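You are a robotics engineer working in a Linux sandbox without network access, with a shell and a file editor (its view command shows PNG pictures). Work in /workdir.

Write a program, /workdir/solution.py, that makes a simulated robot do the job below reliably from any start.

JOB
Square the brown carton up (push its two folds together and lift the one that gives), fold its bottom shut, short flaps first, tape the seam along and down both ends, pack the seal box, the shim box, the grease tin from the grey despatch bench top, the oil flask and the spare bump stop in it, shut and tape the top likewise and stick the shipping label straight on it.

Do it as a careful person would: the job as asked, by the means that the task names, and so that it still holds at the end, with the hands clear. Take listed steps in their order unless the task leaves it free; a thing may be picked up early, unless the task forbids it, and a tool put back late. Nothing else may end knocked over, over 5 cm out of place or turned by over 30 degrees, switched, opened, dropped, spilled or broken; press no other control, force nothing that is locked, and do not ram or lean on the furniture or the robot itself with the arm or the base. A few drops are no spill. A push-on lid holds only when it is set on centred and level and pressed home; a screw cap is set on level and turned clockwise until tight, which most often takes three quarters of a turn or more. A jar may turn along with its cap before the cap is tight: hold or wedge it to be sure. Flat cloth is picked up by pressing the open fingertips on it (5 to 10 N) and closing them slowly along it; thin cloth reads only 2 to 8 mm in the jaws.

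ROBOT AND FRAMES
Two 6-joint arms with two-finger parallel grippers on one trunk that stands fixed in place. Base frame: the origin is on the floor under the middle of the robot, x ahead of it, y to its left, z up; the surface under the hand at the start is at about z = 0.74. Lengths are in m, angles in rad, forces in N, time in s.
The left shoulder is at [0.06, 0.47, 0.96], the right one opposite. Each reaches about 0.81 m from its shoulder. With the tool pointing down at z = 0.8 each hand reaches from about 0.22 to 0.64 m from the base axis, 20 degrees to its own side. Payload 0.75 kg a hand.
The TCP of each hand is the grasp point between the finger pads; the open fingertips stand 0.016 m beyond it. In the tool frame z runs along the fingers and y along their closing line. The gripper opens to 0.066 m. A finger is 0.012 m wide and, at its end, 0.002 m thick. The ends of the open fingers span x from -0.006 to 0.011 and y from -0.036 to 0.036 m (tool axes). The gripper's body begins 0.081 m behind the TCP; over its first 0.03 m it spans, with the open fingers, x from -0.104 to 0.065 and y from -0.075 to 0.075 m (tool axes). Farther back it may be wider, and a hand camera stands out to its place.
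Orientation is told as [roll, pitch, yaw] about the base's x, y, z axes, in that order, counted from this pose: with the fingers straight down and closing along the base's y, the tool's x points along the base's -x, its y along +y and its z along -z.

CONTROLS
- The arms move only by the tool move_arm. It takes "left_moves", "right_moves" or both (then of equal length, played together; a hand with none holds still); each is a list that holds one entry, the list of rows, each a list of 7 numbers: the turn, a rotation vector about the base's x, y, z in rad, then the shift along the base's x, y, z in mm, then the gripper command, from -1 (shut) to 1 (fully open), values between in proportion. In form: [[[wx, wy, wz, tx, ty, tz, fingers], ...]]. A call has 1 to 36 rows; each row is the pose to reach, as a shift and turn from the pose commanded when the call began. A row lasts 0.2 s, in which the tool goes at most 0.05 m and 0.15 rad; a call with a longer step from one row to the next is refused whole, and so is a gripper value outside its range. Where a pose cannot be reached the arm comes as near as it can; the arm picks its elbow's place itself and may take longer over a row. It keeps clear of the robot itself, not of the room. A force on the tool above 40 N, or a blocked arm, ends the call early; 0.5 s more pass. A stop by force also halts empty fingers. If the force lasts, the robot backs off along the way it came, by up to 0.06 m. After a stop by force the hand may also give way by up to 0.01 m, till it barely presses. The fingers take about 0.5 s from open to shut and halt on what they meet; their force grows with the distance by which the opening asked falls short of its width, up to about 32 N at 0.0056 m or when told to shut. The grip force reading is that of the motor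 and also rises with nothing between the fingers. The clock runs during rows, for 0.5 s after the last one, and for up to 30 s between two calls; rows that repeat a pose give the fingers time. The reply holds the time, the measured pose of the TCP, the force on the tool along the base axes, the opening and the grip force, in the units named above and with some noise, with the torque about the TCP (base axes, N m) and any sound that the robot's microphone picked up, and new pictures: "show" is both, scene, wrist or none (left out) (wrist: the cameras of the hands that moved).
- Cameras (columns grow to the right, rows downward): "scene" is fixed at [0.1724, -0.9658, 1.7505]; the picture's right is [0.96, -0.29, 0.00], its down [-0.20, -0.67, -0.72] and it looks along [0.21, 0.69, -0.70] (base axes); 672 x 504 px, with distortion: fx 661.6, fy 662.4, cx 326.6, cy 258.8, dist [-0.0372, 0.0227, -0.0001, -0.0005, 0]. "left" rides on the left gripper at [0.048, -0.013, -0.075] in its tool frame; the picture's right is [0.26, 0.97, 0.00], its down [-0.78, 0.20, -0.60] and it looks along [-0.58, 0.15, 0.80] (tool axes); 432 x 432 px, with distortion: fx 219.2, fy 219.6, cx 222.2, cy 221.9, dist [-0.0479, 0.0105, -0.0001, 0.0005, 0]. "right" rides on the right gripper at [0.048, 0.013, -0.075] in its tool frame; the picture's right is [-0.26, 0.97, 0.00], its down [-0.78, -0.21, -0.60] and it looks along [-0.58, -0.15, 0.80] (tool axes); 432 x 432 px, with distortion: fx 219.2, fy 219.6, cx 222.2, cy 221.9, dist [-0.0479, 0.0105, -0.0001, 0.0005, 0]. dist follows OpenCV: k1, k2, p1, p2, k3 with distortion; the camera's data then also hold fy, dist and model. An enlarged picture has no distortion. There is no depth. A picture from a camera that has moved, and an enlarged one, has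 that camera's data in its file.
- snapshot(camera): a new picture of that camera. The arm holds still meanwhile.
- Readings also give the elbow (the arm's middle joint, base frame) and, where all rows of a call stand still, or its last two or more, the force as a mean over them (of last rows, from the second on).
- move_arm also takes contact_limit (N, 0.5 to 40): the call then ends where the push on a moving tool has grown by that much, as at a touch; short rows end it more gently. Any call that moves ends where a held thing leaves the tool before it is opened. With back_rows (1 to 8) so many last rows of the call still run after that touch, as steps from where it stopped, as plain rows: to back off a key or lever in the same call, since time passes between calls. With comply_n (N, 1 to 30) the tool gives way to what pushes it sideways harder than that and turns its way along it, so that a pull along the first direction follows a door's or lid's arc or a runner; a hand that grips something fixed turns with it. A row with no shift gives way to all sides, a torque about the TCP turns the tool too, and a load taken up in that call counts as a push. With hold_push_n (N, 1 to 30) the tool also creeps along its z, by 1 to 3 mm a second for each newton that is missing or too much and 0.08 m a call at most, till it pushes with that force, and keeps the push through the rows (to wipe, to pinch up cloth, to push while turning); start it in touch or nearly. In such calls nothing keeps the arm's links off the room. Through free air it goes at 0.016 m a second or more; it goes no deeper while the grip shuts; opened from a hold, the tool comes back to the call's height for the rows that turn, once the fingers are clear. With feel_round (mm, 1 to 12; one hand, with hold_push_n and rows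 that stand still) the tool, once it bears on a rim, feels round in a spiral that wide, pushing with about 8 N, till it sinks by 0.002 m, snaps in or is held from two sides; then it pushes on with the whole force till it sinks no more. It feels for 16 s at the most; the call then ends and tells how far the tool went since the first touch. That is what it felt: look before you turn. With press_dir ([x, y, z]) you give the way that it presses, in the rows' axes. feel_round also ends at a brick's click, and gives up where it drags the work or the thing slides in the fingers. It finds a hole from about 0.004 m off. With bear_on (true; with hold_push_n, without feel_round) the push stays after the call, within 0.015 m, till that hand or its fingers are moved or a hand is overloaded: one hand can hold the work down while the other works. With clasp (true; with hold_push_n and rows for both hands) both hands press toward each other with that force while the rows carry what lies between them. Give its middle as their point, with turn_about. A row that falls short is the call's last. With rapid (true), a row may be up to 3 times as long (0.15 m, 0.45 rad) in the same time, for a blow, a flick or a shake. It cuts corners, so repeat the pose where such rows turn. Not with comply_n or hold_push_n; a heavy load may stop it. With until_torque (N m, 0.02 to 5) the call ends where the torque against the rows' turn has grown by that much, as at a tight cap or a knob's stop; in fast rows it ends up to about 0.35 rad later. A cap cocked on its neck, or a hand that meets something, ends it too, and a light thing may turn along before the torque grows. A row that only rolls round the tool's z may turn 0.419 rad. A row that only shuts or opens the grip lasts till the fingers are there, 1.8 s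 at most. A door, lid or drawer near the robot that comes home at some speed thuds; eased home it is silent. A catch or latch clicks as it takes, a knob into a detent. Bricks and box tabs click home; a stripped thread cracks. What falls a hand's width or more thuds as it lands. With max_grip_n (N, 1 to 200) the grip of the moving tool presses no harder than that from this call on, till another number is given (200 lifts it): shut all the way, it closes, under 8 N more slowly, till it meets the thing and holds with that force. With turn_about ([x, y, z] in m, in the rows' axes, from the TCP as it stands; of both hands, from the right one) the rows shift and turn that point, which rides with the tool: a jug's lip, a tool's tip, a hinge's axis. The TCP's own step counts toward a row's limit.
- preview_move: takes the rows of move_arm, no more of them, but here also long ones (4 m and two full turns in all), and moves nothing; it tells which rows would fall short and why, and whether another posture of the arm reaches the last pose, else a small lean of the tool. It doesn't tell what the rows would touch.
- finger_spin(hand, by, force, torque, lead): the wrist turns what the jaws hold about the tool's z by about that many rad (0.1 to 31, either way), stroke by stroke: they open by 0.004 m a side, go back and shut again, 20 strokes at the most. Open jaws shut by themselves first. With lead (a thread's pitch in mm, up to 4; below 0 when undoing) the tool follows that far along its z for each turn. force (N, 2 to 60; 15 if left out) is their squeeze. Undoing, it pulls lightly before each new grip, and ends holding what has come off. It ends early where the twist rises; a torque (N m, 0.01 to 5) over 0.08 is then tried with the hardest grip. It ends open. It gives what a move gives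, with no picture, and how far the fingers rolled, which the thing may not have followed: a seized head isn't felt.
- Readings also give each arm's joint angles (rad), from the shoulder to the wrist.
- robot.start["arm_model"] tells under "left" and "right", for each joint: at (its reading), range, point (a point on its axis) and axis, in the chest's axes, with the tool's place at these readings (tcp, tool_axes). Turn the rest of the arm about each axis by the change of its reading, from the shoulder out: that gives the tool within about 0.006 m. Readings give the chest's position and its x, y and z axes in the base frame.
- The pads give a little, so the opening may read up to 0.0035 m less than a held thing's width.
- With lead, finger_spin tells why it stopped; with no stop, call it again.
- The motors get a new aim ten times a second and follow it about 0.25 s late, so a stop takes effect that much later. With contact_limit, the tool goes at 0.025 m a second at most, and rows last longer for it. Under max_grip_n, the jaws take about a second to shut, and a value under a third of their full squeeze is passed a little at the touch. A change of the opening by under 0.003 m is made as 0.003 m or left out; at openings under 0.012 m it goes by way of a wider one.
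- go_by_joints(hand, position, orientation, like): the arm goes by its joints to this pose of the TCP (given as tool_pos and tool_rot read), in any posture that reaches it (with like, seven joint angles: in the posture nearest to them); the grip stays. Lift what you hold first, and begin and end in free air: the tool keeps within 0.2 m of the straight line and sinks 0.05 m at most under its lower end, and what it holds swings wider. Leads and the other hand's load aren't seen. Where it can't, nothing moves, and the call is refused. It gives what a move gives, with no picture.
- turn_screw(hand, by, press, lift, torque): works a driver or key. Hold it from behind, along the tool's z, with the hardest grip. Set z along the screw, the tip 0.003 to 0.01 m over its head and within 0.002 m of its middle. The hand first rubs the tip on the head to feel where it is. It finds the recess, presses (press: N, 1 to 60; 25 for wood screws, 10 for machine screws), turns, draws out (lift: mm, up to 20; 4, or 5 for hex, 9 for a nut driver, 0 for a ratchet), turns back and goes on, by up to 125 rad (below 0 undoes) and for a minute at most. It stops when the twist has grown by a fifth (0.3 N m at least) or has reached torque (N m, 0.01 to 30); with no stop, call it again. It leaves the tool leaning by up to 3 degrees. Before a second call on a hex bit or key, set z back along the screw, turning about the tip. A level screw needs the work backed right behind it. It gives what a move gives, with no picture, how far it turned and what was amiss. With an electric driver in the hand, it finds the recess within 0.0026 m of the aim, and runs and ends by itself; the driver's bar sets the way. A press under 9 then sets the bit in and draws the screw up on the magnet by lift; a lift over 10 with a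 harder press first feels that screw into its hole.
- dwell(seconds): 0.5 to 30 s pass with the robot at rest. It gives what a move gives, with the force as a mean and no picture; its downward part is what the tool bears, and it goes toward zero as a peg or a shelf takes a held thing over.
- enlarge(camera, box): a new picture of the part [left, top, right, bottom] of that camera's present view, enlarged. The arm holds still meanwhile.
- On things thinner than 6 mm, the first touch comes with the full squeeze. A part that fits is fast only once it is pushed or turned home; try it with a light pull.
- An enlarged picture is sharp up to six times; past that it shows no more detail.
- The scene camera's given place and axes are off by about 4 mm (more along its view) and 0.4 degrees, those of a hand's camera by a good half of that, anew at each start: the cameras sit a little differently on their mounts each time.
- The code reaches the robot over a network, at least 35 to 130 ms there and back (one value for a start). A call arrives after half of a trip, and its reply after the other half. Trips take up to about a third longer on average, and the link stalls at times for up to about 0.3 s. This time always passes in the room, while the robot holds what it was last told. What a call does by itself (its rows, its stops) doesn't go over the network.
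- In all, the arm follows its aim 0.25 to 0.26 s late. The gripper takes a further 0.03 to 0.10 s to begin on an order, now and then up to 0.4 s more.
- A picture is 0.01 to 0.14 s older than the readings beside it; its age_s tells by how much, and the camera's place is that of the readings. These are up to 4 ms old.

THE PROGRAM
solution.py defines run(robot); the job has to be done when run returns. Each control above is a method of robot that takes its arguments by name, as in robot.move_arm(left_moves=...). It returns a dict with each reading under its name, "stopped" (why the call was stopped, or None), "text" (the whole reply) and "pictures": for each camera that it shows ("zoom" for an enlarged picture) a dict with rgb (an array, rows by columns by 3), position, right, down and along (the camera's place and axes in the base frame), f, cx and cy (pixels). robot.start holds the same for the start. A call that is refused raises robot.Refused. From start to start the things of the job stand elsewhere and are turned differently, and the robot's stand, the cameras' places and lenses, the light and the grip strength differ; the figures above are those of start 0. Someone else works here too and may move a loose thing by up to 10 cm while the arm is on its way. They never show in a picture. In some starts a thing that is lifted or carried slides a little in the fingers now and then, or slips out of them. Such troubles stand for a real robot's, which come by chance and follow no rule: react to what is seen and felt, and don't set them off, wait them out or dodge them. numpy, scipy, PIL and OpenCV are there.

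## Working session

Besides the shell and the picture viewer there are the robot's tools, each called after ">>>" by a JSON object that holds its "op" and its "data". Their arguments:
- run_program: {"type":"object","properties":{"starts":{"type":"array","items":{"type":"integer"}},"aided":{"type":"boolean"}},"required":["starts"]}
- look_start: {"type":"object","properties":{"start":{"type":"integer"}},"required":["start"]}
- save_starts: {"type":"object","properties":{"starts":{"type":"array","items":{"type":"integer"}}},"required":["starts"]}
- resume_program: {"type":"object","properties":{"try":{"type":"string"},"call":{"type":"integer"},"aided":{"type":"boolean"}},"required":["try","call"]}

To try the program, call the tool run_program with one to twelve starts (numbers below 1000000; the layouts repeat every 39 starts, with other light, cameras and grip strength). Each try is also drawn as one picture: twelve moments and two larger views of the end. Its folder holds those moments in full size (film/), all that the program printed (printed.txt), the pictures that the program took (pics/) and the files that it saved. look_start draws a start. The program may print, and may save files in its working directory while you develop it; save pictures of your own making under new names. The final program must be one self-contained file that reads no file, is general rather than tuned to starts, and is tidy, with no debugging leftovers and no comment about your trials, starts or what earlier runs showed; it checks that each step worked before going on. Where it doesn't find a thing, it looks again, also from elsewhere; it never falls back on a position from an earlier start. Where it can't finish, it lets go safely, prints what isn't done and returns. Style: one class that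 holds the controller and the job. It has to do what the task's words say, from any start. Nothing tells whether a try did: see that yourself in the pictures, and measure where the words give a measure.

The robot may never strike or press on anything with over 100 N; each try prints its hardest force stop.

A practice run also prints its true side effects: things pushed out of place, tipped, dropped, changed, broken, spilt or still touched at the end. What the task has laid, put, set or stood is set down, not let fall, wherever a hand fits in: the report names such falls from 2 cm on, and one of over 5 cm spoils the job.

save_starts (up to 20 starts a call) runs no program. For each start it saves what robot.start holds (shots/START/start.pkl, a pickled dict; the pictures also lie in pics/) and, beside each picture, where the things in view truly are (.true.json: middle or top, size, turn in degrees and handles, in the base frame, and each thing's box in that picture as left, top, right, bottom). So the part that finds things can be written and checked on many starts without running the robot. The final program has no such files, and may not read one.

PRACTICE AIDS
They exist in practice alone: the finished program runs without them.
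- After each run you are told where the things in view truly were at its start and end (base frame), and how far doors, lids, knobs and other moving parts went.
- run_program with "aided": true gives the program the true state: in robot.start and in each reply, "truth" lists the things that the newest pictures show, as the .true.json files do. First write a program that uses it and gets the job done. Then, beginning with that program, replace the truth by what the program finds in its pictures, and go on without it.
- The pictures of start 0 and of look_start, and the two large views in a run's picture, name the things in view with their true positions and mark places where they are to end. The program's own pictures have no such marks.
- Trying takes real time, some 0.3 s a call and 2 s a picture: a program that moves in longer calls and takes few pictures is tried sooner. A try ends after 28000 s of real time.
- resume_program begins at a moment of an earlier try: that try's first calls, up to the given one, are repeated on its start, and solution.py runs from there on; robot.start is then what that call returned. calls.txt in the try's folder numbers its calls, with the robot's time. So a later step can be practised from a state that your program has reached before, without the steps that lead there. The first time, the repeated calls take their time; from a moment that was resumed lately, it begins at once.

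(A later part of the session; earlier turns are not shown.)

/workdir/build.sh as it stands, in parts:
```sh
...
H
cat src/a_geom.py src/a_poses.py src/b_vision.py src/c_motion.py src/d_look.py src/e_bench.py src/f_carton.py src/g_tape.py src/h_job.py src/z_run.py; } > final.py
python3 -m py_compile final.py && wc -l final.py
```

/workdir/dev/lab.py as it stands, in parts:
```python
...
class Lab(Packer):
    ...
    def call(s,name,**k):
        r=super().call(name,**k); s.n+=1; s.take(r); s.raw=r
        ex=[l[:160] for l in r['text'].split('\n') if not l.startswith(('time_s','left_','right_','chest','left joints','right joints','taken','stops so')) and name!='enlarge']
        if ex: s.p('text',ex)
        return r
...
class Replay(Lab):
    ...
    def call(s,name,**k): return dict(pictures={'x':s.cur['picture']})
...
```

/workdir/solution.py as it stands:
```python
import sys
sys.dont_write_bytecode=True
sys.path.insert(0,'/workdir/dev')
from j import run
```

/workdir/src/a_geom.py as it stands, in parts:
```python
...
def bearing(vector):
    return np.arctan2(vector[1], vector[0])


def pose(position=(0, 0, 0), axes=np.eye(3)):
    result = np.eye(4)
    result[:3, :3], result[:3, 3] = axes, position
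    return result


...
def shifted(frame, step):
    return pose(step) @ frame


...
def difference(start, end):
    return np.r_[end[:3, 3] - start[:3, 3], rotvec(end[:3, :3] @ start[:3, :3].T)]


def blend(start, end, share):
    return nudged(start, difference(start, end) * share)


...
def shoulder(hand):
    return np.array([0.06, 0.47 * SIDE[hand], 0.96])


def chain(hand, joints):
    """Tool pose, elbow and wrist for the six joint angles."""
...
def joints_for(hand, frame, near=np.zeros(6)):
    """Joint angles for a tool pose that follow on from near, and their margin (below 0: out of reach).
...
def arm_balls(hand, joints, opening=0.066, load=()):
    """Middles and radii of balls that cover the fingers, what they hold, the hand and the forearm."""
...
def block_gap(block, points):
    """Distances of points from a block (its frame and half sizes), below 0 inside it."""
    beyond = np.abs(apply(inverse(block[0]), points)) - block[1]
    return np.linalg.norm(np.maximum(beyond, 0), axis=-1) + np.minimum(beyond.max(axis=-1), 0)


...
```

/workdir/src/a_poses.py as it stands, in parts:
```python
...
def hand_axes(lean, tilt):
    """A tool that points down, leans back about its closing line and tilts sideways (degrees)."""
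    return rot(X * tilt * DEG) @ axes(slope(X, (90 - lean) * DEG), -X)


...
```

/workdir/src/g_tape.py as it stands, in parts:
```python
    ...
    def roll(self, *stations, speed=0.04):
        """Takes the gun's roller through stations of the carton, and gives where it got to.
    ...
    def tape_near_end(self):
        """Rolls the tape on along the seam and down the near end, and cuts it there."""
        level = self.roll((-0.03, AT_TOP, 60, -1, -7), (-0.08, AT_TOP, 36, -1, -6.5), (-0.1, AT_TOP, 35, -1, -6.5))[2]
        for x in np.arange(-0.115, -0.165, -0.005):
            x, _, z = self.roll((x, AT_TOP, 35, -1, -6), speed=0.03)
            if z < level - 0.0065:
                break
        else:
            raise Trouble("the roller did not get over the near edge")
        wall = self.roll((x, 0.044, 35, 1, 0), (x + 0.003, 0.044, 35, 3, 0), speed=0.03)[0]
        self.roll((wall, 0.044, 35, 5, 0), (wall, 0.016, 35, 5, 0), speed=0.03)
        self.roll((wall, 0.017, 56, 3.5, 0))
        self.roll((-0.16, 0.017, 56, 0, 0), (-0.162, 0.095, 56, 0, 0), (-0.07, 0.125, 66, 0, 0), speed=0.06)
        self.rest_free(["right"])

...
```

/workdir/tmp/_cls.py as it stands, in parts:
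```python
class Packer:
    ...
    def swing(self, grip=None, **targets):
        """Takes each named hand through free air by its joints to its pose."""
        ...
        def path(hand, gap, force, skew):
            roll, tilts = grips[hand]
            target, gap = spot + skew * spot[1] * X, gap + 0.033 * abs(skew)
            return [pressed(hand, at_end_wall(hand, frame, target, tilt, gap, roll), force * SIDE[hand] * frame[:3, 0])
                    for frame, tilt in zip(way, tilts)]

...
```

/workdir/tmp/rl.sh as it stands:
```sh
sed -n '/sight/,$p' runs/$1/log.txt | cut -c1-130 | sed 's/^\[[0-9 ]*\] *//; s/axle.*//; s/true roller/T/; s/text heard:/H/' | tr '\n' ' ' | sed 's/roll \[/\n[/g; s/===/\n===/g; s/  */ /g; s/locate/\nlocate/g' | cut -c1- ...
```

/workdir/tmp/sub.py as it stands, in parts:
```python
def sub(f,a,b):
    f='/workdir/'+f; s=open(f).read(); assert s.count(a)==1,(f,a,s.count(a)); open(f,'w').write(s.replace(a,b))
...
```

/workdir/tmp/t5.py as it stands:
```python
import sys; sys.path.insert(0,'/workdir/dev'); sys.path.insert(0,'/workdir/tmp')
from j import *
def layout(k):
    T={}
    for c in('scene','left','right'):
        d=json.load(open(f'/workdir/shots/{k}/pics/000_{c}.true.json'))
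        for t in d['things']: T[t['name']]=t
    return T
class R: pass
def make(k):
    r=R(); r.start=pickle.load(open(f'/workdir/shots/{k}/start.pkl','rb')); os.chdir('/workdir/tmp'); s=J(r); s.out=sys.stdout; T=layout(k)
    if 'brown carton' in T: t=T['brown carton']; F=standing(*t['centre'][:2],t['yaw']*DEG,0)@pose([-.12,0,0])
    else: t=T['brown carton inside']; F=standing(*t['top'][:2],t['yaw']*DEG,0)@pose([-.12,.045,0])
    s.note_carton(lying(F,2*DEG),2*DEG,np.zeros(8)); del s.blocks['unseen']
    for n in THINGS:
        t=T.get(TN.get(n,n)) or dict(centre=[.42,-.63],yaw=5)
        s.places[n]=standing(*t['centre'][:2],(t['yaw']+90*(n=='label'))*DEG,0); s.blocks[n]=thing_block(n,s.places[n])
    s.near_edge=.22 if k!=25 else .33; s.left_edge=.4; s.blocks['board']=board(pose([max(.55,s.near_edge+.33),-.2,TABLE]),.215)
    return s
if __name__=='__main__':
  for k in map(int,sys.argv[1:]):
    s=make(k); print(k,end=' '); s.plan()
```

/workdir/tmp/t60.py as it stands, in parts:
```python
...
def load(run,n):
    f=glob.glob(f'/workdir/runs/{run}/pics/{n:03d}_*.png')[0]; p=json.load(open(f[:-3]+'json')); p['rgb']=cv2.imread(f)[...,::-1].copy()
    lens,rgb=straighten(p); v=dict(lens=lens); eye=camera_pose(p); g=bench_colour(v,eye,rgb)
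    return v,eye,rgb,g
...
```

>>> {"op": "resume_program", "data": {"try": "114_start22", "call": 270, "aided": true}}

```text
start 22: the program ran to its end; ended at 649 s after 106 calls; force stops 0; side effects: none; picture: runs/117_start22/film.png
truly, at the start (base frame, m): brown carton middle [0.433, -0.148, 0.742], turned -77.0 degrees; seal box middle [0.294, 0.257, 0.756], turned 105.0 degrees; brown carton inside top [0.389, -0.158, 0.828], turned -77.0 degrees; shim box middle [0.262, 0.017, 0.751], turned 24.0 degrees; grease tin middle [0.274, 0.134, 0.753], turned 85.0 degrees; oil flask middle [0.434, 0.192, 0.755], turned 131.0 degrees; spare bump stop middle [0.354, 0.09, 0.76], turned -171.0 degrees; shipping label middle [0.565, 0.151, 0.815], turned -106.0 degrees; brown carton left bottom flap middle [0.337, -0.134, 0.749], turned to 0.0 degrees (shut 90.0, open 0.0); brown carton front bottom flap middle [0.341, -0.169, 0.742], turned to 0.0 degrees (shut 90.0, open 0.0); brown carton left wall middle [0.425, -0.114, 0.749], turned to 2.0 degrees (shut 90.0, open 0.0); brown carton back bottom flap middle [0.379, -0.335, 0.752], turned to 0.0 degrees (shut 90.0, open 0.0); brown carton left top flap middle [0.512, -0.094, 0.749], turned to 0.0 degrees (shut 90.0, open 0.0); brown carton front top flap middle [0.524, -0.127, 0.742], turned to 0.0 degrees (shut 90.0, open 0.0); brown carton back wall middle [0.471, -0.314, 0.752], turned to 178.0 degrees (shut 90.0, open 0.0); brown carton right bottom flap middle [0.391, -0.368, 0.745], turned to -0.0 degrees (shut 90.0, open 0.0)
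truly, at the end (base frame, m): brown carton middle [0.32, -0.171, 0.876], turned -35.0 degrees; seal box middle [0.387, 0.343, 0.756], turned 116.0 degrees; brown carton inside top [0.37, -0.1, 0.921], turned -35.0 degrees; shim box middle [0.466, 0.265, 0.751], turned -169.0 degrees; grease tin middle [0.257, 0.282, 0.753], turned 134.0 degrees; oil flask middle [0.522, 0.346, 0.755], turned 161.0 degrees; shipping label middle [0.565, 0.151, 0.815], turned -106.0 degrees; brown carton left wall middle [0.273, -0.032, 0.876], turned to 87.7 degrees (shut 90.0, open 0.0); brown carton left bottom flap middle [0.307, -0.058, 0.923], turned to 90.1 degrees (shut 90.0, open 0.0); red tape gun middle [0.374, -0.577, 0.769], turned -1.0 degrees; brown carton back bottom flap middle [0.4, -0.068, 0.927], turned to 90.3 degrees (shut 90.0, open 0.0); brown carton back wall middle [0.425, -0.033, 0.876], turned to 92.3 degrees (shut 90.0, open 0.0); brown carton front bottom flap middle [0.345, -0.136, 0.927], turned to 90.2 degrees (shut 90.0, open 0.0); brown carton left top flap middle [0.273, -0.032, 0.787], turned to 0.1 degrees (shut 90.0, open 0.0); brown carton right bottom flap middle [0.438, -0.146, 0.92], turned to 94.3 degrees (shut 90.0, open 0.0); brown carton right wall middle [0.472, -0.172, 0.876], turned to 87.7 degrees (shut 90.0, open 0.0)
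truly, parts that move: brown carton left bottom flap turns from 90 (shut) to 0 (open) degrees: 0 at the start, 0 to 90.1 on the way, 90.1 at the end; brown carton front bottom flap turns from 90 (shut) to 0 (open) degrees: 0 at the start, 0 to 90.3 on the way, 90.2 at the end; brown carton left wall turns from 90 (shut) to 0 (open) degrees: 2 at the start, 2 to 90.6 on the way, 87.7 at the end; brown carton back bottom flap turns from 90 (shut) to 0 (open) degrees: 0 at the start, 0 to 90.3 on the way, 90.3 at the end; brown carton left top flap turns from 90 (shut) to 0 (open) degrees: 0 at the start, 0 to 0.1 on the way, 0.1 at the end; brown carton front top flap turns from 90 (shut) to 0 (open) degrees: 0 at the start, -2.4 to 1.4 on the way, 0.9 at the end; brown carton back wall turns from 90 (shut) to 0 (open) degrees: 178 at the start, 89.4 to 178 on the way, 92.3 at the end; brown carton right bottom flap turns from 90 (shut) to 0 (open) degrees: -0 at the start, -0 to 94.4 on the way, 94.3 at the end
```

```bash
cd /workdir && bash tmp/rl.sh 117_start22
```

```text
sight 0.84 [ -6.2 -1.4 -3.2 -0.2 -10.6 -0.4] err (array([ 0., -6., -0.]), array([ 0., -0., -1.])) 
[ 0.154 0.016 90. 0. 0. ] -> [155. -2. 13.] o0.0218 T [157. -1. 12.] dip 90 
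[ 0.136 0.009 90. -2.5 0. ] -> [134. 1. 10.] o0.0218 T [136. 4. 9.] dip 89 
[ 0.134 0.009 90. -4.5 0. ] -> [123. 4. 11.] o0.0225 T [137. 5. 7.] dip 86 H rip, rip 
[ 0.128 0.048 90. -4.5 0. ] -> [118. 4. 54.] o0.0230 T [137. 5. 50.] dip 84 
[ 0.134 0.055 90. -3.5 0. ] -> [116. 6. 59.] o0.0230 T [135. 7. 55.] dip 85 
[ 0.134 0.06 90. -3.5 0. ] -> [115. 8. 66.] o0.0225 T [129. 7. 62.] dip 87 
[ 0.134 0.064 90. -3.5 0. ] -> [107. 8. 69.] o0.0218 T [107. 9. 67.] dip 92 H rip 
[ 0.107 0.066 88. 0. -7. ] -> [106. 2. 67.] o0.0218 T [106. 6. 64.] dip 88 H rip, rip 
[ 0.04 0.066 80. -1. -8. ] -> [36. 2. 67.] o0.0218 T [36. 4. 65.] dip 80 H rip, rip, rip, rip 
[-0.1 0.066 35. -1. -6.5 ] -> [-109. -2. 60.] o0.0223 T [-99. 2. 65.] dip 34 H rip 
[-0.115 0.066 35. -1. -6. ] -> [-124. 0. 60.] o0.0223 T [-114. 4. 66.] dip 34 
[-0.12 0.066 35. -1. -6. ] -> [-128. 0. 60.] o0.0223 T [-118. 3. 66.] dip 34 
[-0.125 0.066 35. -1. -6. ] -> [-143. -2. 50.] o0.0218 T [-142. 2. 46.] dip 39 
[-0.14 0.044 35. 3. 0. ] -> [-132. 5. 49.] o0.0223 T [-135. 8. 41.] dip 38 H rip 
[-0.132 0.016 35. 5. 0. ] -> [-120. 3. 19.] o0.0239 T [-135. 5. -1.] dip 42 H snap 
[-0.132 0.017 56. 3.5 0. ] -> [-120. 2. 18.] o0.0239 T [-140. 5. 6.] dip 62 
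[-0.07 0.125 66. 0. 0. ] -> [-71. 2. 128.] o0.0237 T [-90. 8. 121.] dip 73 
locate [ 0.369 -0.107] -35 err [-4. -5. 1. -0.] moved [-0. -1. -0.] th 88/88 [90 90 89 90] [90 94 90 90 0 0 1 0] share 0.95 tape [1. 1. 1.] CK bottom 375 real 231 END 
```

```bash
cd /workdir && for d in $(ls -d runs/10[6-8]_* runs/11[57]_* | sort -V); do [ -f $d/log.txt ] && grep -E "roll \[|tape \[|heard|true roller" $d/log.txt | sed 's/^\[[0-9 ]*\] *//' | python3 -c "
import sys,re
num=lambda s:[float(x) for x in re.findall(r'-?\d+\.?\d*',s)]
o='';h='';r=None
for l in sys.stdin:
    if l.startswith('text'): h+=''.join(w[0] for w in re.findall('rip|snap',l)); continue
    if l.startswith('roll'):
        r=num(l); hh=h; h=''
        if r[1]==.016 and r[2]==90: o+='\n   '; o0=r[8]
    elif l.startswith('true') and r:
        t=num(l)
        if (r[2]==90 and r[3]==-4.5) or (r[2] in(35,56) and r[1]<.05): o+=f' {hh}({r[5]:.0f},{r[7]:.0f}|{t[0]:.0f},{t[1]:.0f},{t[2]:.0f},d{t[3]:.0f},o{(r[8]-o0)*1e4:.0f})'
    elif l.startswith('tape'): o+=' '+l.strip()[5:]
if o: print('$d'[5:],o)"; done | cut -c1-190 | tail -40
```

```text
107_start0 
    rr(126,45|139,-2,44,d86,o4) (-132,43|-135,-8,40,d37,o0) rr(-123,18|-136,-4,6,d41,o8) s(-126,16|-143,-5,9,d62,o8) [1. 1. 1.]
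    rr(127,42|137,-4,45,d87,o0) (-131,41|-134,-6,41,d38,o0) rr(-123,14|-135,-6,5,d41,o8) srsrs(-124,13|-139,-7,10,d61,o8) [1. 1. 1.]
107_start16 
    rr(128,45|137,1,43,d87,o3) (-135,42|-135,-1,42,d36,o0) rr(-129,17|-135,-0,12,d39,o3) s(-131,15|-141,0,11,d60,o6) [1. 1. 1.]
    rr(130,43|136,2,44,d87,o3) r(-132,40|-135,-3,40,d37,o0) r(-127,15|-134,-4,11,d39,o6) s(-126,14|-139,-4,12,d61,o6) [1. 1. 1.]
107_start18 
    rr(127,46|138,-0,45,d87,o4) r(-135,45|-136,-4,44,d37,o4) r(-128,18|-135,-3,10,d40,o7) s(-130,17|-142,-2,13,d61,o7) [1. 1. 1.]
    rr(129,43|137,-2,39,d87,o4) r(-138,41|-134,-6,42,d36,o0) r(-132,14|-134,-5,9,d39,o4) s(-133,14|-140,-5,9,d60,o7) [1. 1. 1.]
107_start19 
    rr(120,46|138,5,44,d84,o12) (-131,44|-136,-27,40,d37,o3) (-121,18|-136,-23,4,d41,o16) (-122,19|-142,-23,11,d62,o19) [1.   0.05 0.  ] [1.   0.05 0.  ]
    r(121,47|138,6,44,d84,o11) (-132,45|-135,2,37,d37,o3) r(-121,18|-135,0,1,d42,o17) s(-121,19|-140,0,7,d62,o17) [1. 1. 1.]
    r(120,43|137,2,43,d85,o11) (-129,41|-135,-3,38,d38,o2) r(-121,16|-135,-4,4,d42,o15) srsrs(-122,15|-142,-4,9,d62,o15) [1. 1. 1.]
107_start20 
    rr(130,47|137,-4,47,d87,o0) r(-133,44|-137,-5,42,d37,o0) r(-128,20|-137,-6,13,d39,o3) rs(-130,18|-140,-5,14,d59,o6) [1. 1. 1.]
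    rr(130,42|137,-1,45,d88,o3) r(-129,41|-134,-7,43,d38,o3) r(-123,15|-135,-6,11,d40,o6) s(-126,14|-140,-7,15,d61,o6) [1. 1. 1.]
108_start4 
    rr(128,46|138,0,44,d87,o3) (-133,41|-135,3,37,d37,o0) rr(-125,15|-136,2,4,d40,o8) s(-126,15|-141,3,8,d61,o8) [1. 1. 1.]
    rr(128,43|137,5,44,d87,o3) r(-132,42|-135,3,41,d37,o1) r(-124,16|-134,1,9,d40,o8) s(-125,14|-139,0,11,d61,o11) [1. 1. 1.]
108_start5 
    r(121,47|137,4,44,d86,o7) (-127,44|-135,7,37,d39,o3) rr(-121,17|-135,6,6,d42,o15) s(-122,16|-141,5,9,d63,o15) [1. 1. 1.]
    rr(121,41|138,-2,41,d85,o11) (-128,41|-135,2,38,d39,o3) r(-120,14|-135,0,5,d42,o17) srsrs(-122,12|-141,0,8,d62,o17) [1. 1. 1.]
108_start7 
    rr(126,47|137,3,47,d87,o2) r(-133,43|-135,3,40,d38,o0) r(-126,17|-135,3,8,d40,o6) s(-127,15|-141,3,9,d62,o10) [1. 1. 1.]
    rr(130,43|137,-2,45,d86,o2) (-131,42|-136,1,40,d38,o0) rr(-125,16|-135,3,10,d39,o6) s(-127,14|-140,3,11,d60,o6) [1. 1. 1.]
108_start11 
    rr(126,48|137,5,47,d87,o0) (-133,46|-135,2,43,d37,o0) rr(-123,19|-135,2,8,d40,o7) s(-124,18|-140,-0,12,d62,o10) [1. 1. 1.]
    rr(124,42|138,4,44,d86,o3) (-132,39|-135,2,41,d37,o0) rr(-124,14|-135,2,8,d40,o8) s(-126,13|-139,1,12,d61,o8) [1. 1. 1.]
108_start21 
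    rr(128,47|138,3,46,d87,o3) r(-132,44|-136,3,41,d37,o3) r(-125,19|-135,3,12,d39,o7) s(-125,16|-142,3,10,d61,o10) [1. 1. 1.]
    rr(127,41|136,2,44,d87,o3) (-131,40|-135,2,42,d37,o3) rr(-125,14|-135,2,9,d40,o7) s(-125,13|-140,-0,11,d61,o10) [1. 1. 1.]
115_start22 
    r(120,46|137,5,43,d85,o9) (-127,45|-139,-41,42,d39,o5) (-110,38|-140,-50,25,d42,o23) (-113,29|-142,-57,33,d60,o13) [1.   0.05 0.  ]
117_start22 
    (123,11|137,5,7,d86,o7) rr(118,54|137,5,50,d84,o12) (-132,49|-135,8,41,d38,o5) r(-120,19|-135,5,-1,d42,o21) s(-120,18|-140,5,6,d62,o21) [1. 1. 1.]
```

```bash
cd /workdir && python3 - <<'E'
import sys; sys.path.insert(0,'tmp')
from sub import *
sub('src/g_tape.py','''        self.roll((wall, 0.044, 35, 5, 0), (wall, 0.016, 35, 5, 0), speed=0.03)
        self.roll((wall, 0.017, 56, 3.5, 0))
        self.roll((-0.16, 0.017, 56, 0, 0), (-0.162''','''        pried = self.roll((wall, 0.044, 35, 5, 0), (wall, 0.028, 35, 5, 0), speed=0.03)[0] - wall
        low = np.clip(0.007 + 1.4 * pried, 0.015, 0.023)
        self.roll((wall, low, 35, 5, 0), speed=0.03)
        self.roll((wall, low, 56, 3.5, 0))
        self.roll((-0.16, low, 56, 0, 0), (-0.162''')
E
cat runs/114_start51/log.txt | cut -c1-210 | grep -nE "RECOVER|set_down|plan|CK" | head -40; grep -A3 -B12 "RECOVER" runs/114_start51/log.txt | cut -c1-260 | head -60
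```

```text
8:[62 104] plan (0.36,0.10,-90) (0.37,-0.10,-38) (0.35,-0.05,-83) slide 0.04 t3 edges 0.21 0.50 fit [1, 0, 0]
9:[63 114] CK survey 63 real 91
14:[78 133] set_down left grease tin [0.448 0.46 ]
19:[99 165] set_down left shim box [0.29 0.36]
20:[105 176] CK clear 105 real 50
29:[171 305] CK square 171 real 148
32:[188 339] CK stand 188 real 43
35:[203 376] CK short1 203 real 44
67:[294 555] CK bottom 294 real 238
72:[325 616] CK turn 325 real 60
80:[353 658] CK seal 353 real 37
89:[366 671] RECOVER a finger came down on the shim box ['attempt', 'pack', 'take_item', 'pick']
102:[387 694] RECOVER a finger came down on the shim box ['attempt', 'pack', 'take_item', 'pick']
115:[408 716] RECOVER a finger came down on the shim box ['attempt', 'pack', 'take_item', 'pick']
128:[429 739] RECOVER a finger came down on the shim box ['attempt', 'pack', 'take_item', 'pick']
[346 648] DROP seal 9 t24 e-3
[352 656] locate [ 0.344 -0.048] -87 err [ 7. -4.  2. -0.] moved [ 2. -0. -0.] th 92/92 [1 4 2 1] [ 1  0 -1  0 90 93 90 90]
[352 656]   share 0.91
[353 658] CK seal 353 real 37
[356 662] find shim box [0.29  0.358] 145 err [ 7. -3.] -1 
[358 666] text left hand out of reach, approached as far as the arm can: row 2 (row 2: the arm would meet the robot's body; short by 0.013 m and 0.017 rad)
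[360 666] find shim box [0.29  0.358] 145 err [ 7. -3.] -1 
[361 668] text left hand out of reach, approached as far as the arm can: row 1 (row 1: the arm would meet the robot's body; short by 0.02 m and 0.017 rad)
[362 668] text left hand out of reach, approached as far as the arm can: row 1 (row 1: the arm would meet the robot's body; short by 0.021 m and 0.0 rad)
[363 669] text left hand out of reach, approached as far as the arm can: row 1 (row 1: the arm would meet the robot's body; short by 0.023 m and 0.0 rad)
[365 670] find shim box [0.289 0.359] 145 err [ 6. -2.] -1 
[366 671] text left hand out of reach, approached as far as the arm can: row 1 (row 1: the arm would meet the robot's body; short by 0.01 m and 0.0 rad)
[366 671] RECOVER a finger came down on the shim box ['attempt', 'pack', 'take_item', 'pick']
[366 671] L [0.252 0.407 0.848] e[-34.  43.  84.] F[2 0 4] o0.0660 R [ 0.26  -0.48   1.064] e[0. 0. 4.] F[ 1  0 -1] o0.0660
[367 672] text left hand out of reach, approached as far as the arm can: row 1 (row 1: the arm would meet the robot's body; short by 0.012 m and 0.0 rad)
[374 680] locate [ 0.343 -0.048] -87 err [ 7. -4.  2. -0.] moved [-0.  0. -0.] th 92/92 [1 4 2 4] [ 1  0 -1  0 90 93 90 90]
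[374 680]   share 0.92
[377 684] find shim box [0.291 0.357] 145 err [ 8. -4.] -1 
[379 688] text left hand out of reach, approached as far as the arm can: row 2 (row 2: the arm would meet the robot's body; short by 0.016 m and 0.017 rad)
[381 689] find shim box [0.29  0.358] 145 err [ 7. -3.] -1 
[382 690] text left hand out of reach, approached as far as the arm can: row 1 (row 1: the arm would meet the robot's body; short by 0.017 m and 0.017 rad)
[383 691] text left hand out of reach, approached as far as the arm can: row 1 (row 1: the arm would meet the robot's body; short by 0.03 m and 0.017 rad)
[384 692] text left hand out of reach, approached as far as the arm can: row 1 (row 1: the arm would meet the robot's body; short by 0.032 m and 0.017 rad)
[386 693] find shim box [0.29  0.358] 145 err [ 7. -3.] -1 
[387 694] text left hand out of reach, approached as far as the arm can: row 1 (row 1: the arm would meet the robot's body; short by 0.011 m and 0.0 rad)
[387 694] RECOVER a finger came down on the shim box ['attempt', 'pack', 'take_item', 'pick']
[387 694] L [0.253 0.406 0.847] e[-34.  42.  83.] F[2 2 5] o0.0660 R [ 0.254 -0.199  1.037] e[ 0. -3. -1.] F[-1  0  2] o0.0660
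[388 694] text left hand out of reach, approached as far as the arm can: row 1 (row 1: the arm would meet the robot's body; short by 0.011 m and 0.0 rad)
[395 702] locate [ 0.344 -0.047] -87 err [ 7. -3.  2. -0.] moved [ 0.  0. -0.] th 92/92 [1 4 2 5] [ 1  0 -1  0 90 93 90 90]
[395 702]   share 0.92
[398 706] find shim box [0.29  0.358] 146 err [ 7. -3.] -0 
[400 710] text left hand out of reach, approached as far as the arm can: row 2 (row 2: the arm would meet the robot's body; short by 0.015 m and 0.017 rad)
[402 711] find shim box [0.289 0.359] 146 err [ 6. -2.] -0 
[403 712] text left hand out of reach, approached as far as the arm can: row 1 (row 1: the arm would meet the robot's body; short by 0.02 m and 0.017 rad)
[404 713] text left hand out of reach, approached as far as the arm can: row 1 (row 1: the arm would meet the robot's body; short by 0.022 m and 0.0 rad)
[405 714] text left hand out of reach, approached as far as the arm can: row 1 (row 1: the arm would meet the robot's body; short by 0.021 m and 0.0 rad)
[407 715] find shim box [0.291 0.358] 145 err [ 8. -3.] -1 
[408 716] text left hand out of reach, approached as far as the arm can: row 1 (row 1: the arm would meet the robot's body; short by 0.01 m and 0.0 rad)
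[408 716] RECOVER a finger came down on the shim box ['attempt', 'pack', 'take_item', 'pick']
[408 716] L [0.253 0.405 0.85 ] e[-35.  42.  86.] F[0 0 4] o0.0660 R [ 0.252 -0.196  1.036] e[-1.  0. -2.] F[-1  0  2] o0.0660
[409 717] text left hand out of reach, approached as far as the arm can: row 1 (row 1: the arm would meet the robot's body; short by 0.012 m and 0.0 rad)
[416 724] locate [ 0.343 -0.048] -87 err [ 7. -3.  2. -0.] moved [-0. -0. -0.] th 92/92 [1 4 2 5] [ 1  0 -1  0 90 93 90 90]
[416 724]   share 0.92
[419 729] find shim box [0.29  0.358] 145 err [ 7. -3.] -1 
[421 733] text left hand out of reach, approached as far as the arm can: row 2 (row 2: the arm would meet the robot's body; short by 0.012 m and 0.017 rad)
[423 734] find shim box [0.29  0.358] 145 err [ 7. -3.] -1 
[424 735] text left hand out of reach, approached as far as the arm can: row 1 (row 1: the arm would meet the robot's body; short by 0.029 m and 0.017 rad)
[425 736] text left hand out of reach, approached as far as the arm can: row 1 (row 1: the arm would meet the robot's body; short by 0.031 m and 0.017 rad)
[426 736] text left hand out of reach, approached as far as the arm can: row 1 (row 1: the arm would meet the robot's body; short by 0.032 m and 0.017 rad)
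[428 738] find shim box [0.289 0.359] 145 err [ 6. -2.] -1 
[429 739] text left hand out of reach, approached as far as the arm can: row 1 (row 1: the arm would meet the robot's body; short by 0.01 m and 0.0 rad)
[429 739] RECOVER a finger came down on the shim box ['attempt', 'pack', 'take_item', 'pick']
[429 739] L [0.252 0.406 0.847] e[-34.  42.  83.] F[2 0 4] o0.0660 R [ 0.251 -0.195  1.035] e[-2.  1. -3.] F[ 0 -1  1] o0.0660
[429 739] TROUBLE a finger came down on the shim box ['attempt', 'pack', 'take_item', 'pick']
[429 739] L [0.252 0.406 0.847] e[-34.  42.  83.] F[2 0 4] o0.0660 R [ 0.251 -0.195  1.035] e[-2.  1. -3.] F[ 0 -1  1] o0.0660
```

```bash
cd /workdir && cat mk.sh && cat > dev/e13.py <<'E'
from lab import *
def run(robot):
    s=Lab(robot); s.blocks.pop('unseen'); rng=np.random.default_rng(1); out=[]
    s.swing(left=pose([.3,.42,1.0],TOOL_DOWN)); s.call('dwell',seconds=.5)
    c=s.command['left']; t0=time.time()
    while len(out)<900 and time.time()-t0<400:
        p=rng.uniform([.2,.22,.755],[.36,.52,.88]); home=bearing(p-shoulder('left'))
        F=pose(p,rot(Z*(home+rng.uniform(-1.3,1.3)))@hand_axes(rng.uniform(0,56),rng.choice([0,12,-12])))
        q,m=joints_for('left',F)
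        if m<.05: continue
        M,R=arm_balls('left',q); g=min((block_gap(s.blocks[b],M)-R).min() for b in('stand','left shoulder'))
        if not -.01<g<.075: continue
        rows=[]
        for G in (blend(c,shifted(F,.04*Z+.05*X),.5),shifted(F,.04*Z+.05*X),F):
            d=difference(c,G); rows.append(np.r_[d[3:],1000*d[:3],1].tolist())
        r=robot.preview_move(left_moves=[rows]); out.append((F,q,g,r['text']))
        if len(out)<6: s.p(g,r['text'],list(r))
    pickle.dump(out,open('prev.pkl','wb'))
E
./mk.sh e13
```

```text
#!/bin/bash
printf "import sys\nsys.dont_write_bytecode=True\nsys.path.insert(0,'/workdir/dev')\nfrom $1 import run\n" > /workdir/solution.py
```

>>> {"op": "run_program", "data": {"starts": [12], "aided": true}}

```text
start 12: the program ran to its end; ended at 115 s after 902 calls; force stops 0; side effects: none; picture: runs/118_start12/film.png
truly, at the start (base frame, m): brown carton middle [0.393, -0.043, 0.742], turned -109.0 degrees; seal box middle [0.37, 0.384, 0.756], turned 96.0 degrees; brown carton inside top [0.351, -0.029, 0.828], turned -109.0 degrees; shim box middle [0.231, 0.133, 0.751], turned 71.0 degrees; grease tin middle [0.39, 0.162, 0.753], turned 116.0 degrees; oil flask middle [0.443, 0.287, 0.755], turned -93.0 degrees; spare bump stop middle [0.238, 0.268, 0.76], turned -1.0 degrees; shipping label middle [0.554, 0.245, 0.815], turned -72.0 degrees; brown carton left wall middle [0.405, -0.01, 0.749], turned to 2.0 degrees (shut 90.0, open 0.0); brown carton front bottom flap middle [0.305, -0.013, 0.742], turned to 0.0 degrees (shut 90.0, open 0.0); brown carton left bottom flap middle [0.32, 0.019, 0.749], turned to 0.0 degrees (shut 90.0, open 0.0); brown carton back wall middle [0.338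, -0.204, 0.752], turned to 178.0 degrees (shut 90.0, open 0.0); brown carton back bottom flap middle [0.249, -0.173, 0.752], turned to 0.0 degrees (shut 90.0, open 0.0); brown carton left top flap middle [0.49, -0.039, 0.749], turned to 0.0 degrees (shut 90.0, open 0.0); brown carton front top flap middle [0.482, -0.074, 0.742], turned to 0.0 degrees (shut 90.0, open 0.0); label feeder middle [0.579, 0.253, 0.777], turned -72.0 degrees
truly, at the end (base frame, m): brown carton middle [0.393, -0.043, 0.742], turned -109.0 degrees; seal box middle [0.37, 0.384, 0.756], turned 96.0 degrees; brown carton inside top [0.351, -0.029, 0.828], turned -109.0 degrees; shim box middle [0.231, 0.133, 0.751], turned 71.0 degrees; grease tin middle [0.39, 0.162, 0.753], turned 116.0 degrees; oil flask middle [0.443, 0.287, 0.755], turned -93.0 degrees; spare bump stop middle [0.238, 0.268, 0.76], turned -1.0 degrees; shipping label middle [0.554, 0.245, 0.815], turned -72.0 degrees; brown carton left wall middle [0.405, -0.01, 0.749], turned to 2.0 degrees (shut 90.0, open 0.0); brown carton front bottom flap middle [0.305, -0.013, 0.742], turned to 0.0 degrees (shut 90.0, open 0.0); brown carton left bottom flap middle [0.32, 0.019, 0.749], turned to 0.0 degrees (shut 90.0, open 0.0); brown carton back wall middle [0.338, -0.204, 0.752], turned to 178.0 degrees (shut 90.0, open 0.0); brown carton back bottom flap middle [0.249, -0.173, 0.752], turned to 0.0 degrees (shut 90.0, open 0.0); brown carton left top flap middle [0.49, -0.039, 0.749], turned to 0.0 degrees (shut 90.0, open 0.0); brown carton front top flap middle [0.482, -0.074, 0.742], turned to 0.0 degrees (shut 90.0, open 0.0); brown carton back top flap middle [0.427, -0.234, 0.752], turned to 0.0 degrees (shut 90.0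, open 0.0)
truly, parts that move: brown carton left wall turns from 90 (shut) to 0 (open) degrees: 2 at the start, 2 to 2 on the way, 2 at the end; brown carton front bottom flap turns from 90 (shut) to 0 (open) degrees: 0 at the start, 0 to 0 on the way, 0 at the end; brown carton left bottom flap turns from 90 (shut) to 0 (open) degrees: 0 at the start, 0 to 0 on the way, 0 at the end; brown carton back wall turns from 90 (shut) to 0 (open) degrees: 178 at the start, 178 to 178 on the way, 178 at the end; brown carton back bottom flap turns from 90 (shut) to 0 (open) degrees: 0 at the start, 0 to 0 on the way, 0 at the end; brown carton left top flap turns from 90 (shut) to 0 (open) degrees: 0 at the start, 0 to 0 on the way, 0 at the end; brown carton front top flap turns from 90 (shut) to 0 (open) degrees: 0 at the start, 0 to 0 on the way, 0 at the end; brown carton back top flap turns from 90 (shut) to 0 (open) degrees: 0 at the start, 0 to 0 on the way, 0 at the end
```

```bash
cd /workdir && cut -c1-500 runs/118_start12/log.txt; python3 - <<'E'
import pickle,re,collections
o=pickle.load(open('/workdir/runs/118_start12/prev.pkl','rb')); print(len(o))
c=collections.Counter(re.sub(r'-?\d+\.?\d*','N',x[3])[:260] for x in o)
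for k,v in c.most_common(8): print(v,k)
E
```

```text
[2 3] 0.07105040364643896 every row is in reach ['stopped', 'text', 'every row is in reach', 'truth', 'pictures']
[2 3] 0.06726040352576862 every row is in reach ['stopped', 'text', 'every row is in reach', 'truth', 'pictures']
[2 3] 0.0010637081853755413 every row is in reach ['stopped', 'text', 'every row is in reach', 'truth', 'pictures']
[2 3] 0.029517674206541486 every row is in reach ['stopped', 'text', 'every row is in reach', 'truth', 'pictures']
[2 3] -0.0073741569464024805 left hand would fall short: row 3 (row 3: the arm would meet the robot's body; short by 0.036 m and 0.0 rad; no clear posture reaches the last pose from here; it does with the tool turned by [-0.314, 0.297, -0.297] rad about the base axes) ['stopped', 'text', 'left hand would fall short', 'truth', 'pictures']
900
780 every row is in reach
75 left hand would fall short: row N (row N: the arm would meet the robot's body; short by N m and N rad; no clear posture reaches the last pose from here; it does with the tool turned by [N, N, N] rad about the base axes)
12 left hand would fall short: row N (row N: joint N at its end (N is at the shoulder); short by N m and N rad; another posture of the arm reaches the last pose)
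12 left hand would fall short: row N, N (row N: the arm can't take that pose from this posture; short by N m and N rad; another posture of the arm reaches the last pose)
11 left hand would fall short: row N (row N: the arm would meet the robot's body; short by N m and N rad; no clear posture reaches the last pose from here)
5 left hand would fall short: row N (row N: the arm can't take that pose from this posture; short by N m and N rad; another posture of the arm reaches the last pose)
3 left hand would fall short: row N, N (row N: joint N at its end (N is at the shoulder); short by N m and N rad; another posture of the arm reaches the last pose)
2 left hand would fall short: row N (row N: joint N at its end (N is at the shoulder); short by N m and N rad; no clear posture reaches the last pose from here; it does with the tool turned by [N, N, N] rad about the base axes)
```

```bash
cd /workdir && cat > tmp/t62.py <<'E'
import sys; sys.path.insert(0,'dev')
from lab import *
o=pickle.load(open('/workdir/runs/118_start12/prev.pkl','rb'))
B={"stand": (pose([-0.2, 0, 0.415]), [0.383, 0.61, 0.415]),'sh':(pose(shoulder('left') - 0.04 * Z), [0.055, 0.055, 0.09])}
rows=[]
for F,q,g,t in o:
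    if 'in reach' not in t and 'body' not in t: continue
    M,R=arm_balls('left',q); a=block_gap(B['stand'],M)-R; b=block_gap(B['sh'],M)-R
    sh=float(t.split('short by ')[1].split()[0]) if 'body' in t else 0
    rows.append((a.min(),b.min(),a.argmin(),b.argmin(),sh,q[2],*chain('left',q)[2],q[4]))
rows=np.array(rows)
for r in sorted(rows[rows[:,4]>0].tolist(),key=lambda r:-min(r[:2]))[:24]: print(np.round(r,3))
print()
g=rows[:,:2].min(1)
for lo in np.arange(-.01,.075,.005):
    k=(g>=lo)&(g<lo+.005); print(f'{lo:.3f}',k.sum(),(rows[k,4]>0).sum(),end=' | ')
E
python3 tmp/t62.py
```

```text
[ 0.027  0.028  7.    10.     0.004  2.741  0.174  0.593  1.022  0.915]
[ 0.024  0.02  12.    16.     0.005  2.729  0.198  0.381  1.038  1.009]
[ 0.036  0.017  7.    18.     0.007  2.833  0.147  0.576  1.025  0.858]
[ 0.017  0.028 15.    18.     0.004  2.792  0.2    0.548  0.996  0.42 ]
[ 0.027  0.015 12.    16.     0.007  2.771  0.191  0.38   1.018  1.114]
[0.015 0.036 9.    0.    0.011 2.743 0.222 0.537 0.99  0.545]
[ 0.014  0.024 12.    16.     0.007  2.819  0.186  0.469  1.051  0.708]
[ 0.023  0.014 12.    16.     0.013  2.731  0.187  0.344  0.993  1.155]
[ 0.018  0.012  6.    18.     0.008  2.894  0.184  0.507  0.996  0.879]
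[ 0.025  0.012  8.    18.     0.004  2.894  0.096  0.35   1.006  0.909]
[ 0.033  0.011  0.    18.     0.004  2.911  0.177  0.473  1.013  0.3  ]
[ 0.009  0.032 12.    16.     0.005  2.647  0.247  0.457  1.043  0.938]
[ 0.008  0.032  7.    10.     0.007  2.738  0.214  0.543  1.017  0.772]
[ 0.017  0.008 13.    16.     0.024  2.874  0.135  0.366  1.015  0.872]
[0.008 0.014 4.    5.    0.012 2.865 0.179 0.467 0.883 1.36 ]
[ 0.006  0.02   6.    10.     0.019  2.679  0.209  0.585  1.018  0.993]
[ 0.006  0.019 12.    16.     0.02   2.735  0.216  0.39   1.001  0.999]
[ 0.018  0.006 12.     5.     0.023  2.89   0.152  0.39   1.019  0.926]
[ 0.005  0.038  9.    18.     0.009  2.827  0.205  0.519  0.949  0.875]
[0.01  0.005 6.    4.    0.02  2.935 0.142 0.451 1.048 0.588]
[ 0.009  0.004 13.    16.     0.013  2.805  0.125  0.341  1.029  0.772]
[ 0.015  0.004 13.     5.     0.023  2.896  0.156  0.395  1.014  0.871]
[ 0.004  0.024  0.    18.     0.011  2.842  0.198  0.521  0.983  0.352]
[0.018 0.003 7.    0.    0.02  2.942 0.155 0.46  1.032 0.563]

-0.010 39 26 | -0.005 50 26 | 0.000 57 16 | 0.005 53 7 | 0.010 46 6 | 0.015 49 3 | 0.020 53 1 | 0.025 69 1 | 0.030 55 0 | 0.035 49 0 | 0.040 54 0 | 0.045 51 0 | 0.050 60 0 | 0.055 38 0 | 0.060 44 0 | 0.065 57 0 | 0.070 42 0 | 
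```

```bash
cd /workdir && cat tmp/t42.py; ls -t tmp/*.py | head -30 | tr '\n' ' '; grep -l "clear_bench" tmp/*.py dev/*.py; cat dev/off.py
```

```text
from ck import *
S=surveys()
for k in map(int,sys.argv[1:]):
    s=S[k]; print(k,end=' '); s.plan()
    print('    ',limits(s,partial(squaring,slide=s.slide),s.fold_place,4))
    tube=lying(s.fold_place@pose(s.slide*X),np.pi/2)
    for way in (standing_up(tube,s.pack_place),turning_over(at_height(s.pack_place,ON_FLAPS),shifted(s.pack_place,-.005*X))):
        print('    ',[round(1e3*s.crowding([shifted(f,l*Z) for f in way[1:-1]],np.pi/2)+200*l) for l in np.arange(0,.08,.015)],end='')
    print()
tmp/_cls.py tmp/t62.py tmp/t61.py tmp/e202.py tmp/t60.py tmp/pm.py tmp/e201.py tmp/e200.py tmp/wrap.py tmp/t47.py tmp/t46.py tmp/t45.py tmp/t44.py tmp/t43.py tmp/ck.py tmp/t42.py tmp/t41.py tmp/t40.py tmp/t39.py tmp/t38.py tmp/t36.py tmp/t37.py tmp/t35.py tmp/t34.py tmp/t23.py tmp/t33.py tmp/e4.py tmp/t32.py tmp/e3.py tmp/t31.py tmp/_cls.py
tmp/e200.py
tmp/t6.py
from mot import *
import glob
def offline(run,start):
    s=Mot.__new__(Mot); s.setup(start); s.views=pickle.load(open(glob.glob(f'/workdir/runs/{run}*/views.pkl')[0],'rb')); return s
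def ortho(p,T,F,x0,x1,y0,y1,res,grid=0.01):
    xs=np.arange(x0,x1,res); ys=np.arange(y1,y0,-res); P=np.stack([*np.meshgrid(xs,ys),np.zeros((len(ys),len(xs)))],-1)
    u=project(p,T,app(F,P)).astype(np.float32); im=cv2.remap(p['rgb'],u[...,0],u[...,1],cv2.INTER_CUBIC)
    if grid:
        for x in np.arange(np.ceil(x0/grid),x1/grid)*grid:
            for y in np.arange(np.ceil(y0/grid),y1/grid)*grid: cv2.circle(im,(int((x-x0)/res),int((y1-y)/res)),1,(0,255,0),-1)
            cv2.putText(im,f'{x*1000:.0f}',(int((x-x0)/res)-8,10),0,0.3,(255,255,0))
        for y in np.arange(np.ceil(y0/grid),y1/grid)*grid: cv2.putText(im,f'{y*1000:.0f}',(0,int((y1-y)/res)+3),0,0.3,(255,255,0))
    return im
```

```bash
cd /workdir && cat tmp/ck.py; cat tmp/t6.py; grep -l "park" tmp/t*.py
```

```text
from t5 import *
def load(run,name):
    r=R(); r.start=pickle.load(open('/workdir/shots/2/start.pkl','rb')); os.chdir('/workdir/tmp'); s=J(r,resume=(run,name)); s.out=sys.stdout
    s.state=pickle.load(open(glob.glob(f'/workdir/runs/{run}*/ck_{name}.pkl')[0],'rb'))['state']; return s
def load1(run,name):
    f=glob.glob(f'/workdir/runs/{run}/ck_{name}.pkl')[0]; r=R(); r.start=pickle.load(open('/workdir/shots/2/start.pkl','rb')); s=J.__new__(J); s.robot=r; s.views=[]; s.out=sys.stdout
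    s.__dict__.update(pickle.load(open(f,'rb'))); return s
import re
def surveys():
    seen={}
    for f in sorted(glob.glob('/workdir/runs/*/ck_survey.pkl')):
        if int(f.split('/')[-2][:3])>=85: seen[int(re.search(r'start(\d+)',f).group(1))%39]=f.split('/')[-2]
    return {k:load1(seen[k],'survey') for k in sorted(seen)}
def limits(s,work,place,top=3):
    got=[]; 
    g=sweep.__globals__; old=g['sweep']
    def sw(poses,points):
        for i,(h,f) in enumerate(poses):
            q,m=joints_for(h,f); mid,r=arm_balls(h,q); got.append((m/7,f'{i}{h[0]}:joint{np.argmin(np.r_[q-JOINT_LOW,JOINT_HIGH-q])%6+1}'))
            for n in ("label","tape gun","board","stand"): got.append(((block_gap(s.blocks[n],mid)-r).min(),f'{i}{h[0]}:{n}'))
        pts=np.reshape(points,(-1,3))
        for n in ("label","tape gun","board","stand"): got.append((block_gap(s.blocks[n],pts).min(),f'carton:{n}'))
        return old(poses,points)
    g['sweep']=sw; work(place); g['sweep']=old
    return ' '.join(f'{n} {v*1e3:.0f}' for v,n in sorted(got)[:top] if v<.02)
from t5 import *
S=420
uv=lambda P:np.round(np.c_[(.5-np.asarray(P)[:,1])*S,(.8-np.asarray(P)[:,0])*S]).astype(np.int32)
def draw(s,title,old=None):
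    im=np.full((int(.68*S),int(1.3*S),3),60,np.uint8); cv2.fillConvexPoly(im,uv([[s.near_edge,s.left_edge],[.8,s.left_edge],[.8,-.8],[s.near_edge,-.8]]),(130,130,130))
    for m,r in zip(*s.taken): cv2.circle(im,uv([m])[0].tolist(),max(1,int(r*S)),(200,170,90),-1)
    def blk(b,c,th=1): cv2.polylines(im,[cv2.convexHull(uv(apply(b[0],CUBE*b[1])))],True,c,th)
    for n in('label','tape gun','board','stand','carton'): blk(s.blocks[n],(0,0,0))
    for n in SLOTS:
        if old: blk(thing_block(n,old[n]),(255,0,255)); cv2.line(im,*uv([old[n][:2,3],s.places[n][:2,3]]).tolist(),(255,0,255))
        blk(s.blocks[n],(0,255,0) if s.ready(n,s.places[n]) else (255,0,0),2)
    cv2.putText(im,title,(5,20),0,.7,(255,255,0),2); return im
class Off(J):
    def spot(s,n): return s.places[n]
    def withdraw(s,*a): pass
    def take_item(s,n,h,choose): s.held[h]=n,inverse(choose(s.places[n])); s.moves+=h[0]
    def set_down(s,h,P): n=s.held.pop(h)[0]; s.places[n]=P; s.blocks[n]=thing_block(n,P)
    def recover(s,e): s.moves+='!'
def off(s,k):
    s.__class__=Off; s.moves=''; old=dict(s.places); t=time.time()
    try: s.clear_bench()
    except Trouble as e: print('  TROUBLE',e)
    print('  ',s.moves,[n for n in SLOTS if not s.ready(n,s.places[n])],f'{time.time()-t:.0f}s'); return draw(s,str(k),old)
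if __name__=='__main__':
    ims=[]
    for k in map(int,sys.argv[1:]):
        s=make(k); print(k,end=' '); s.plan(); ims.append(off(s,k))
    sheet(ims,3)
```

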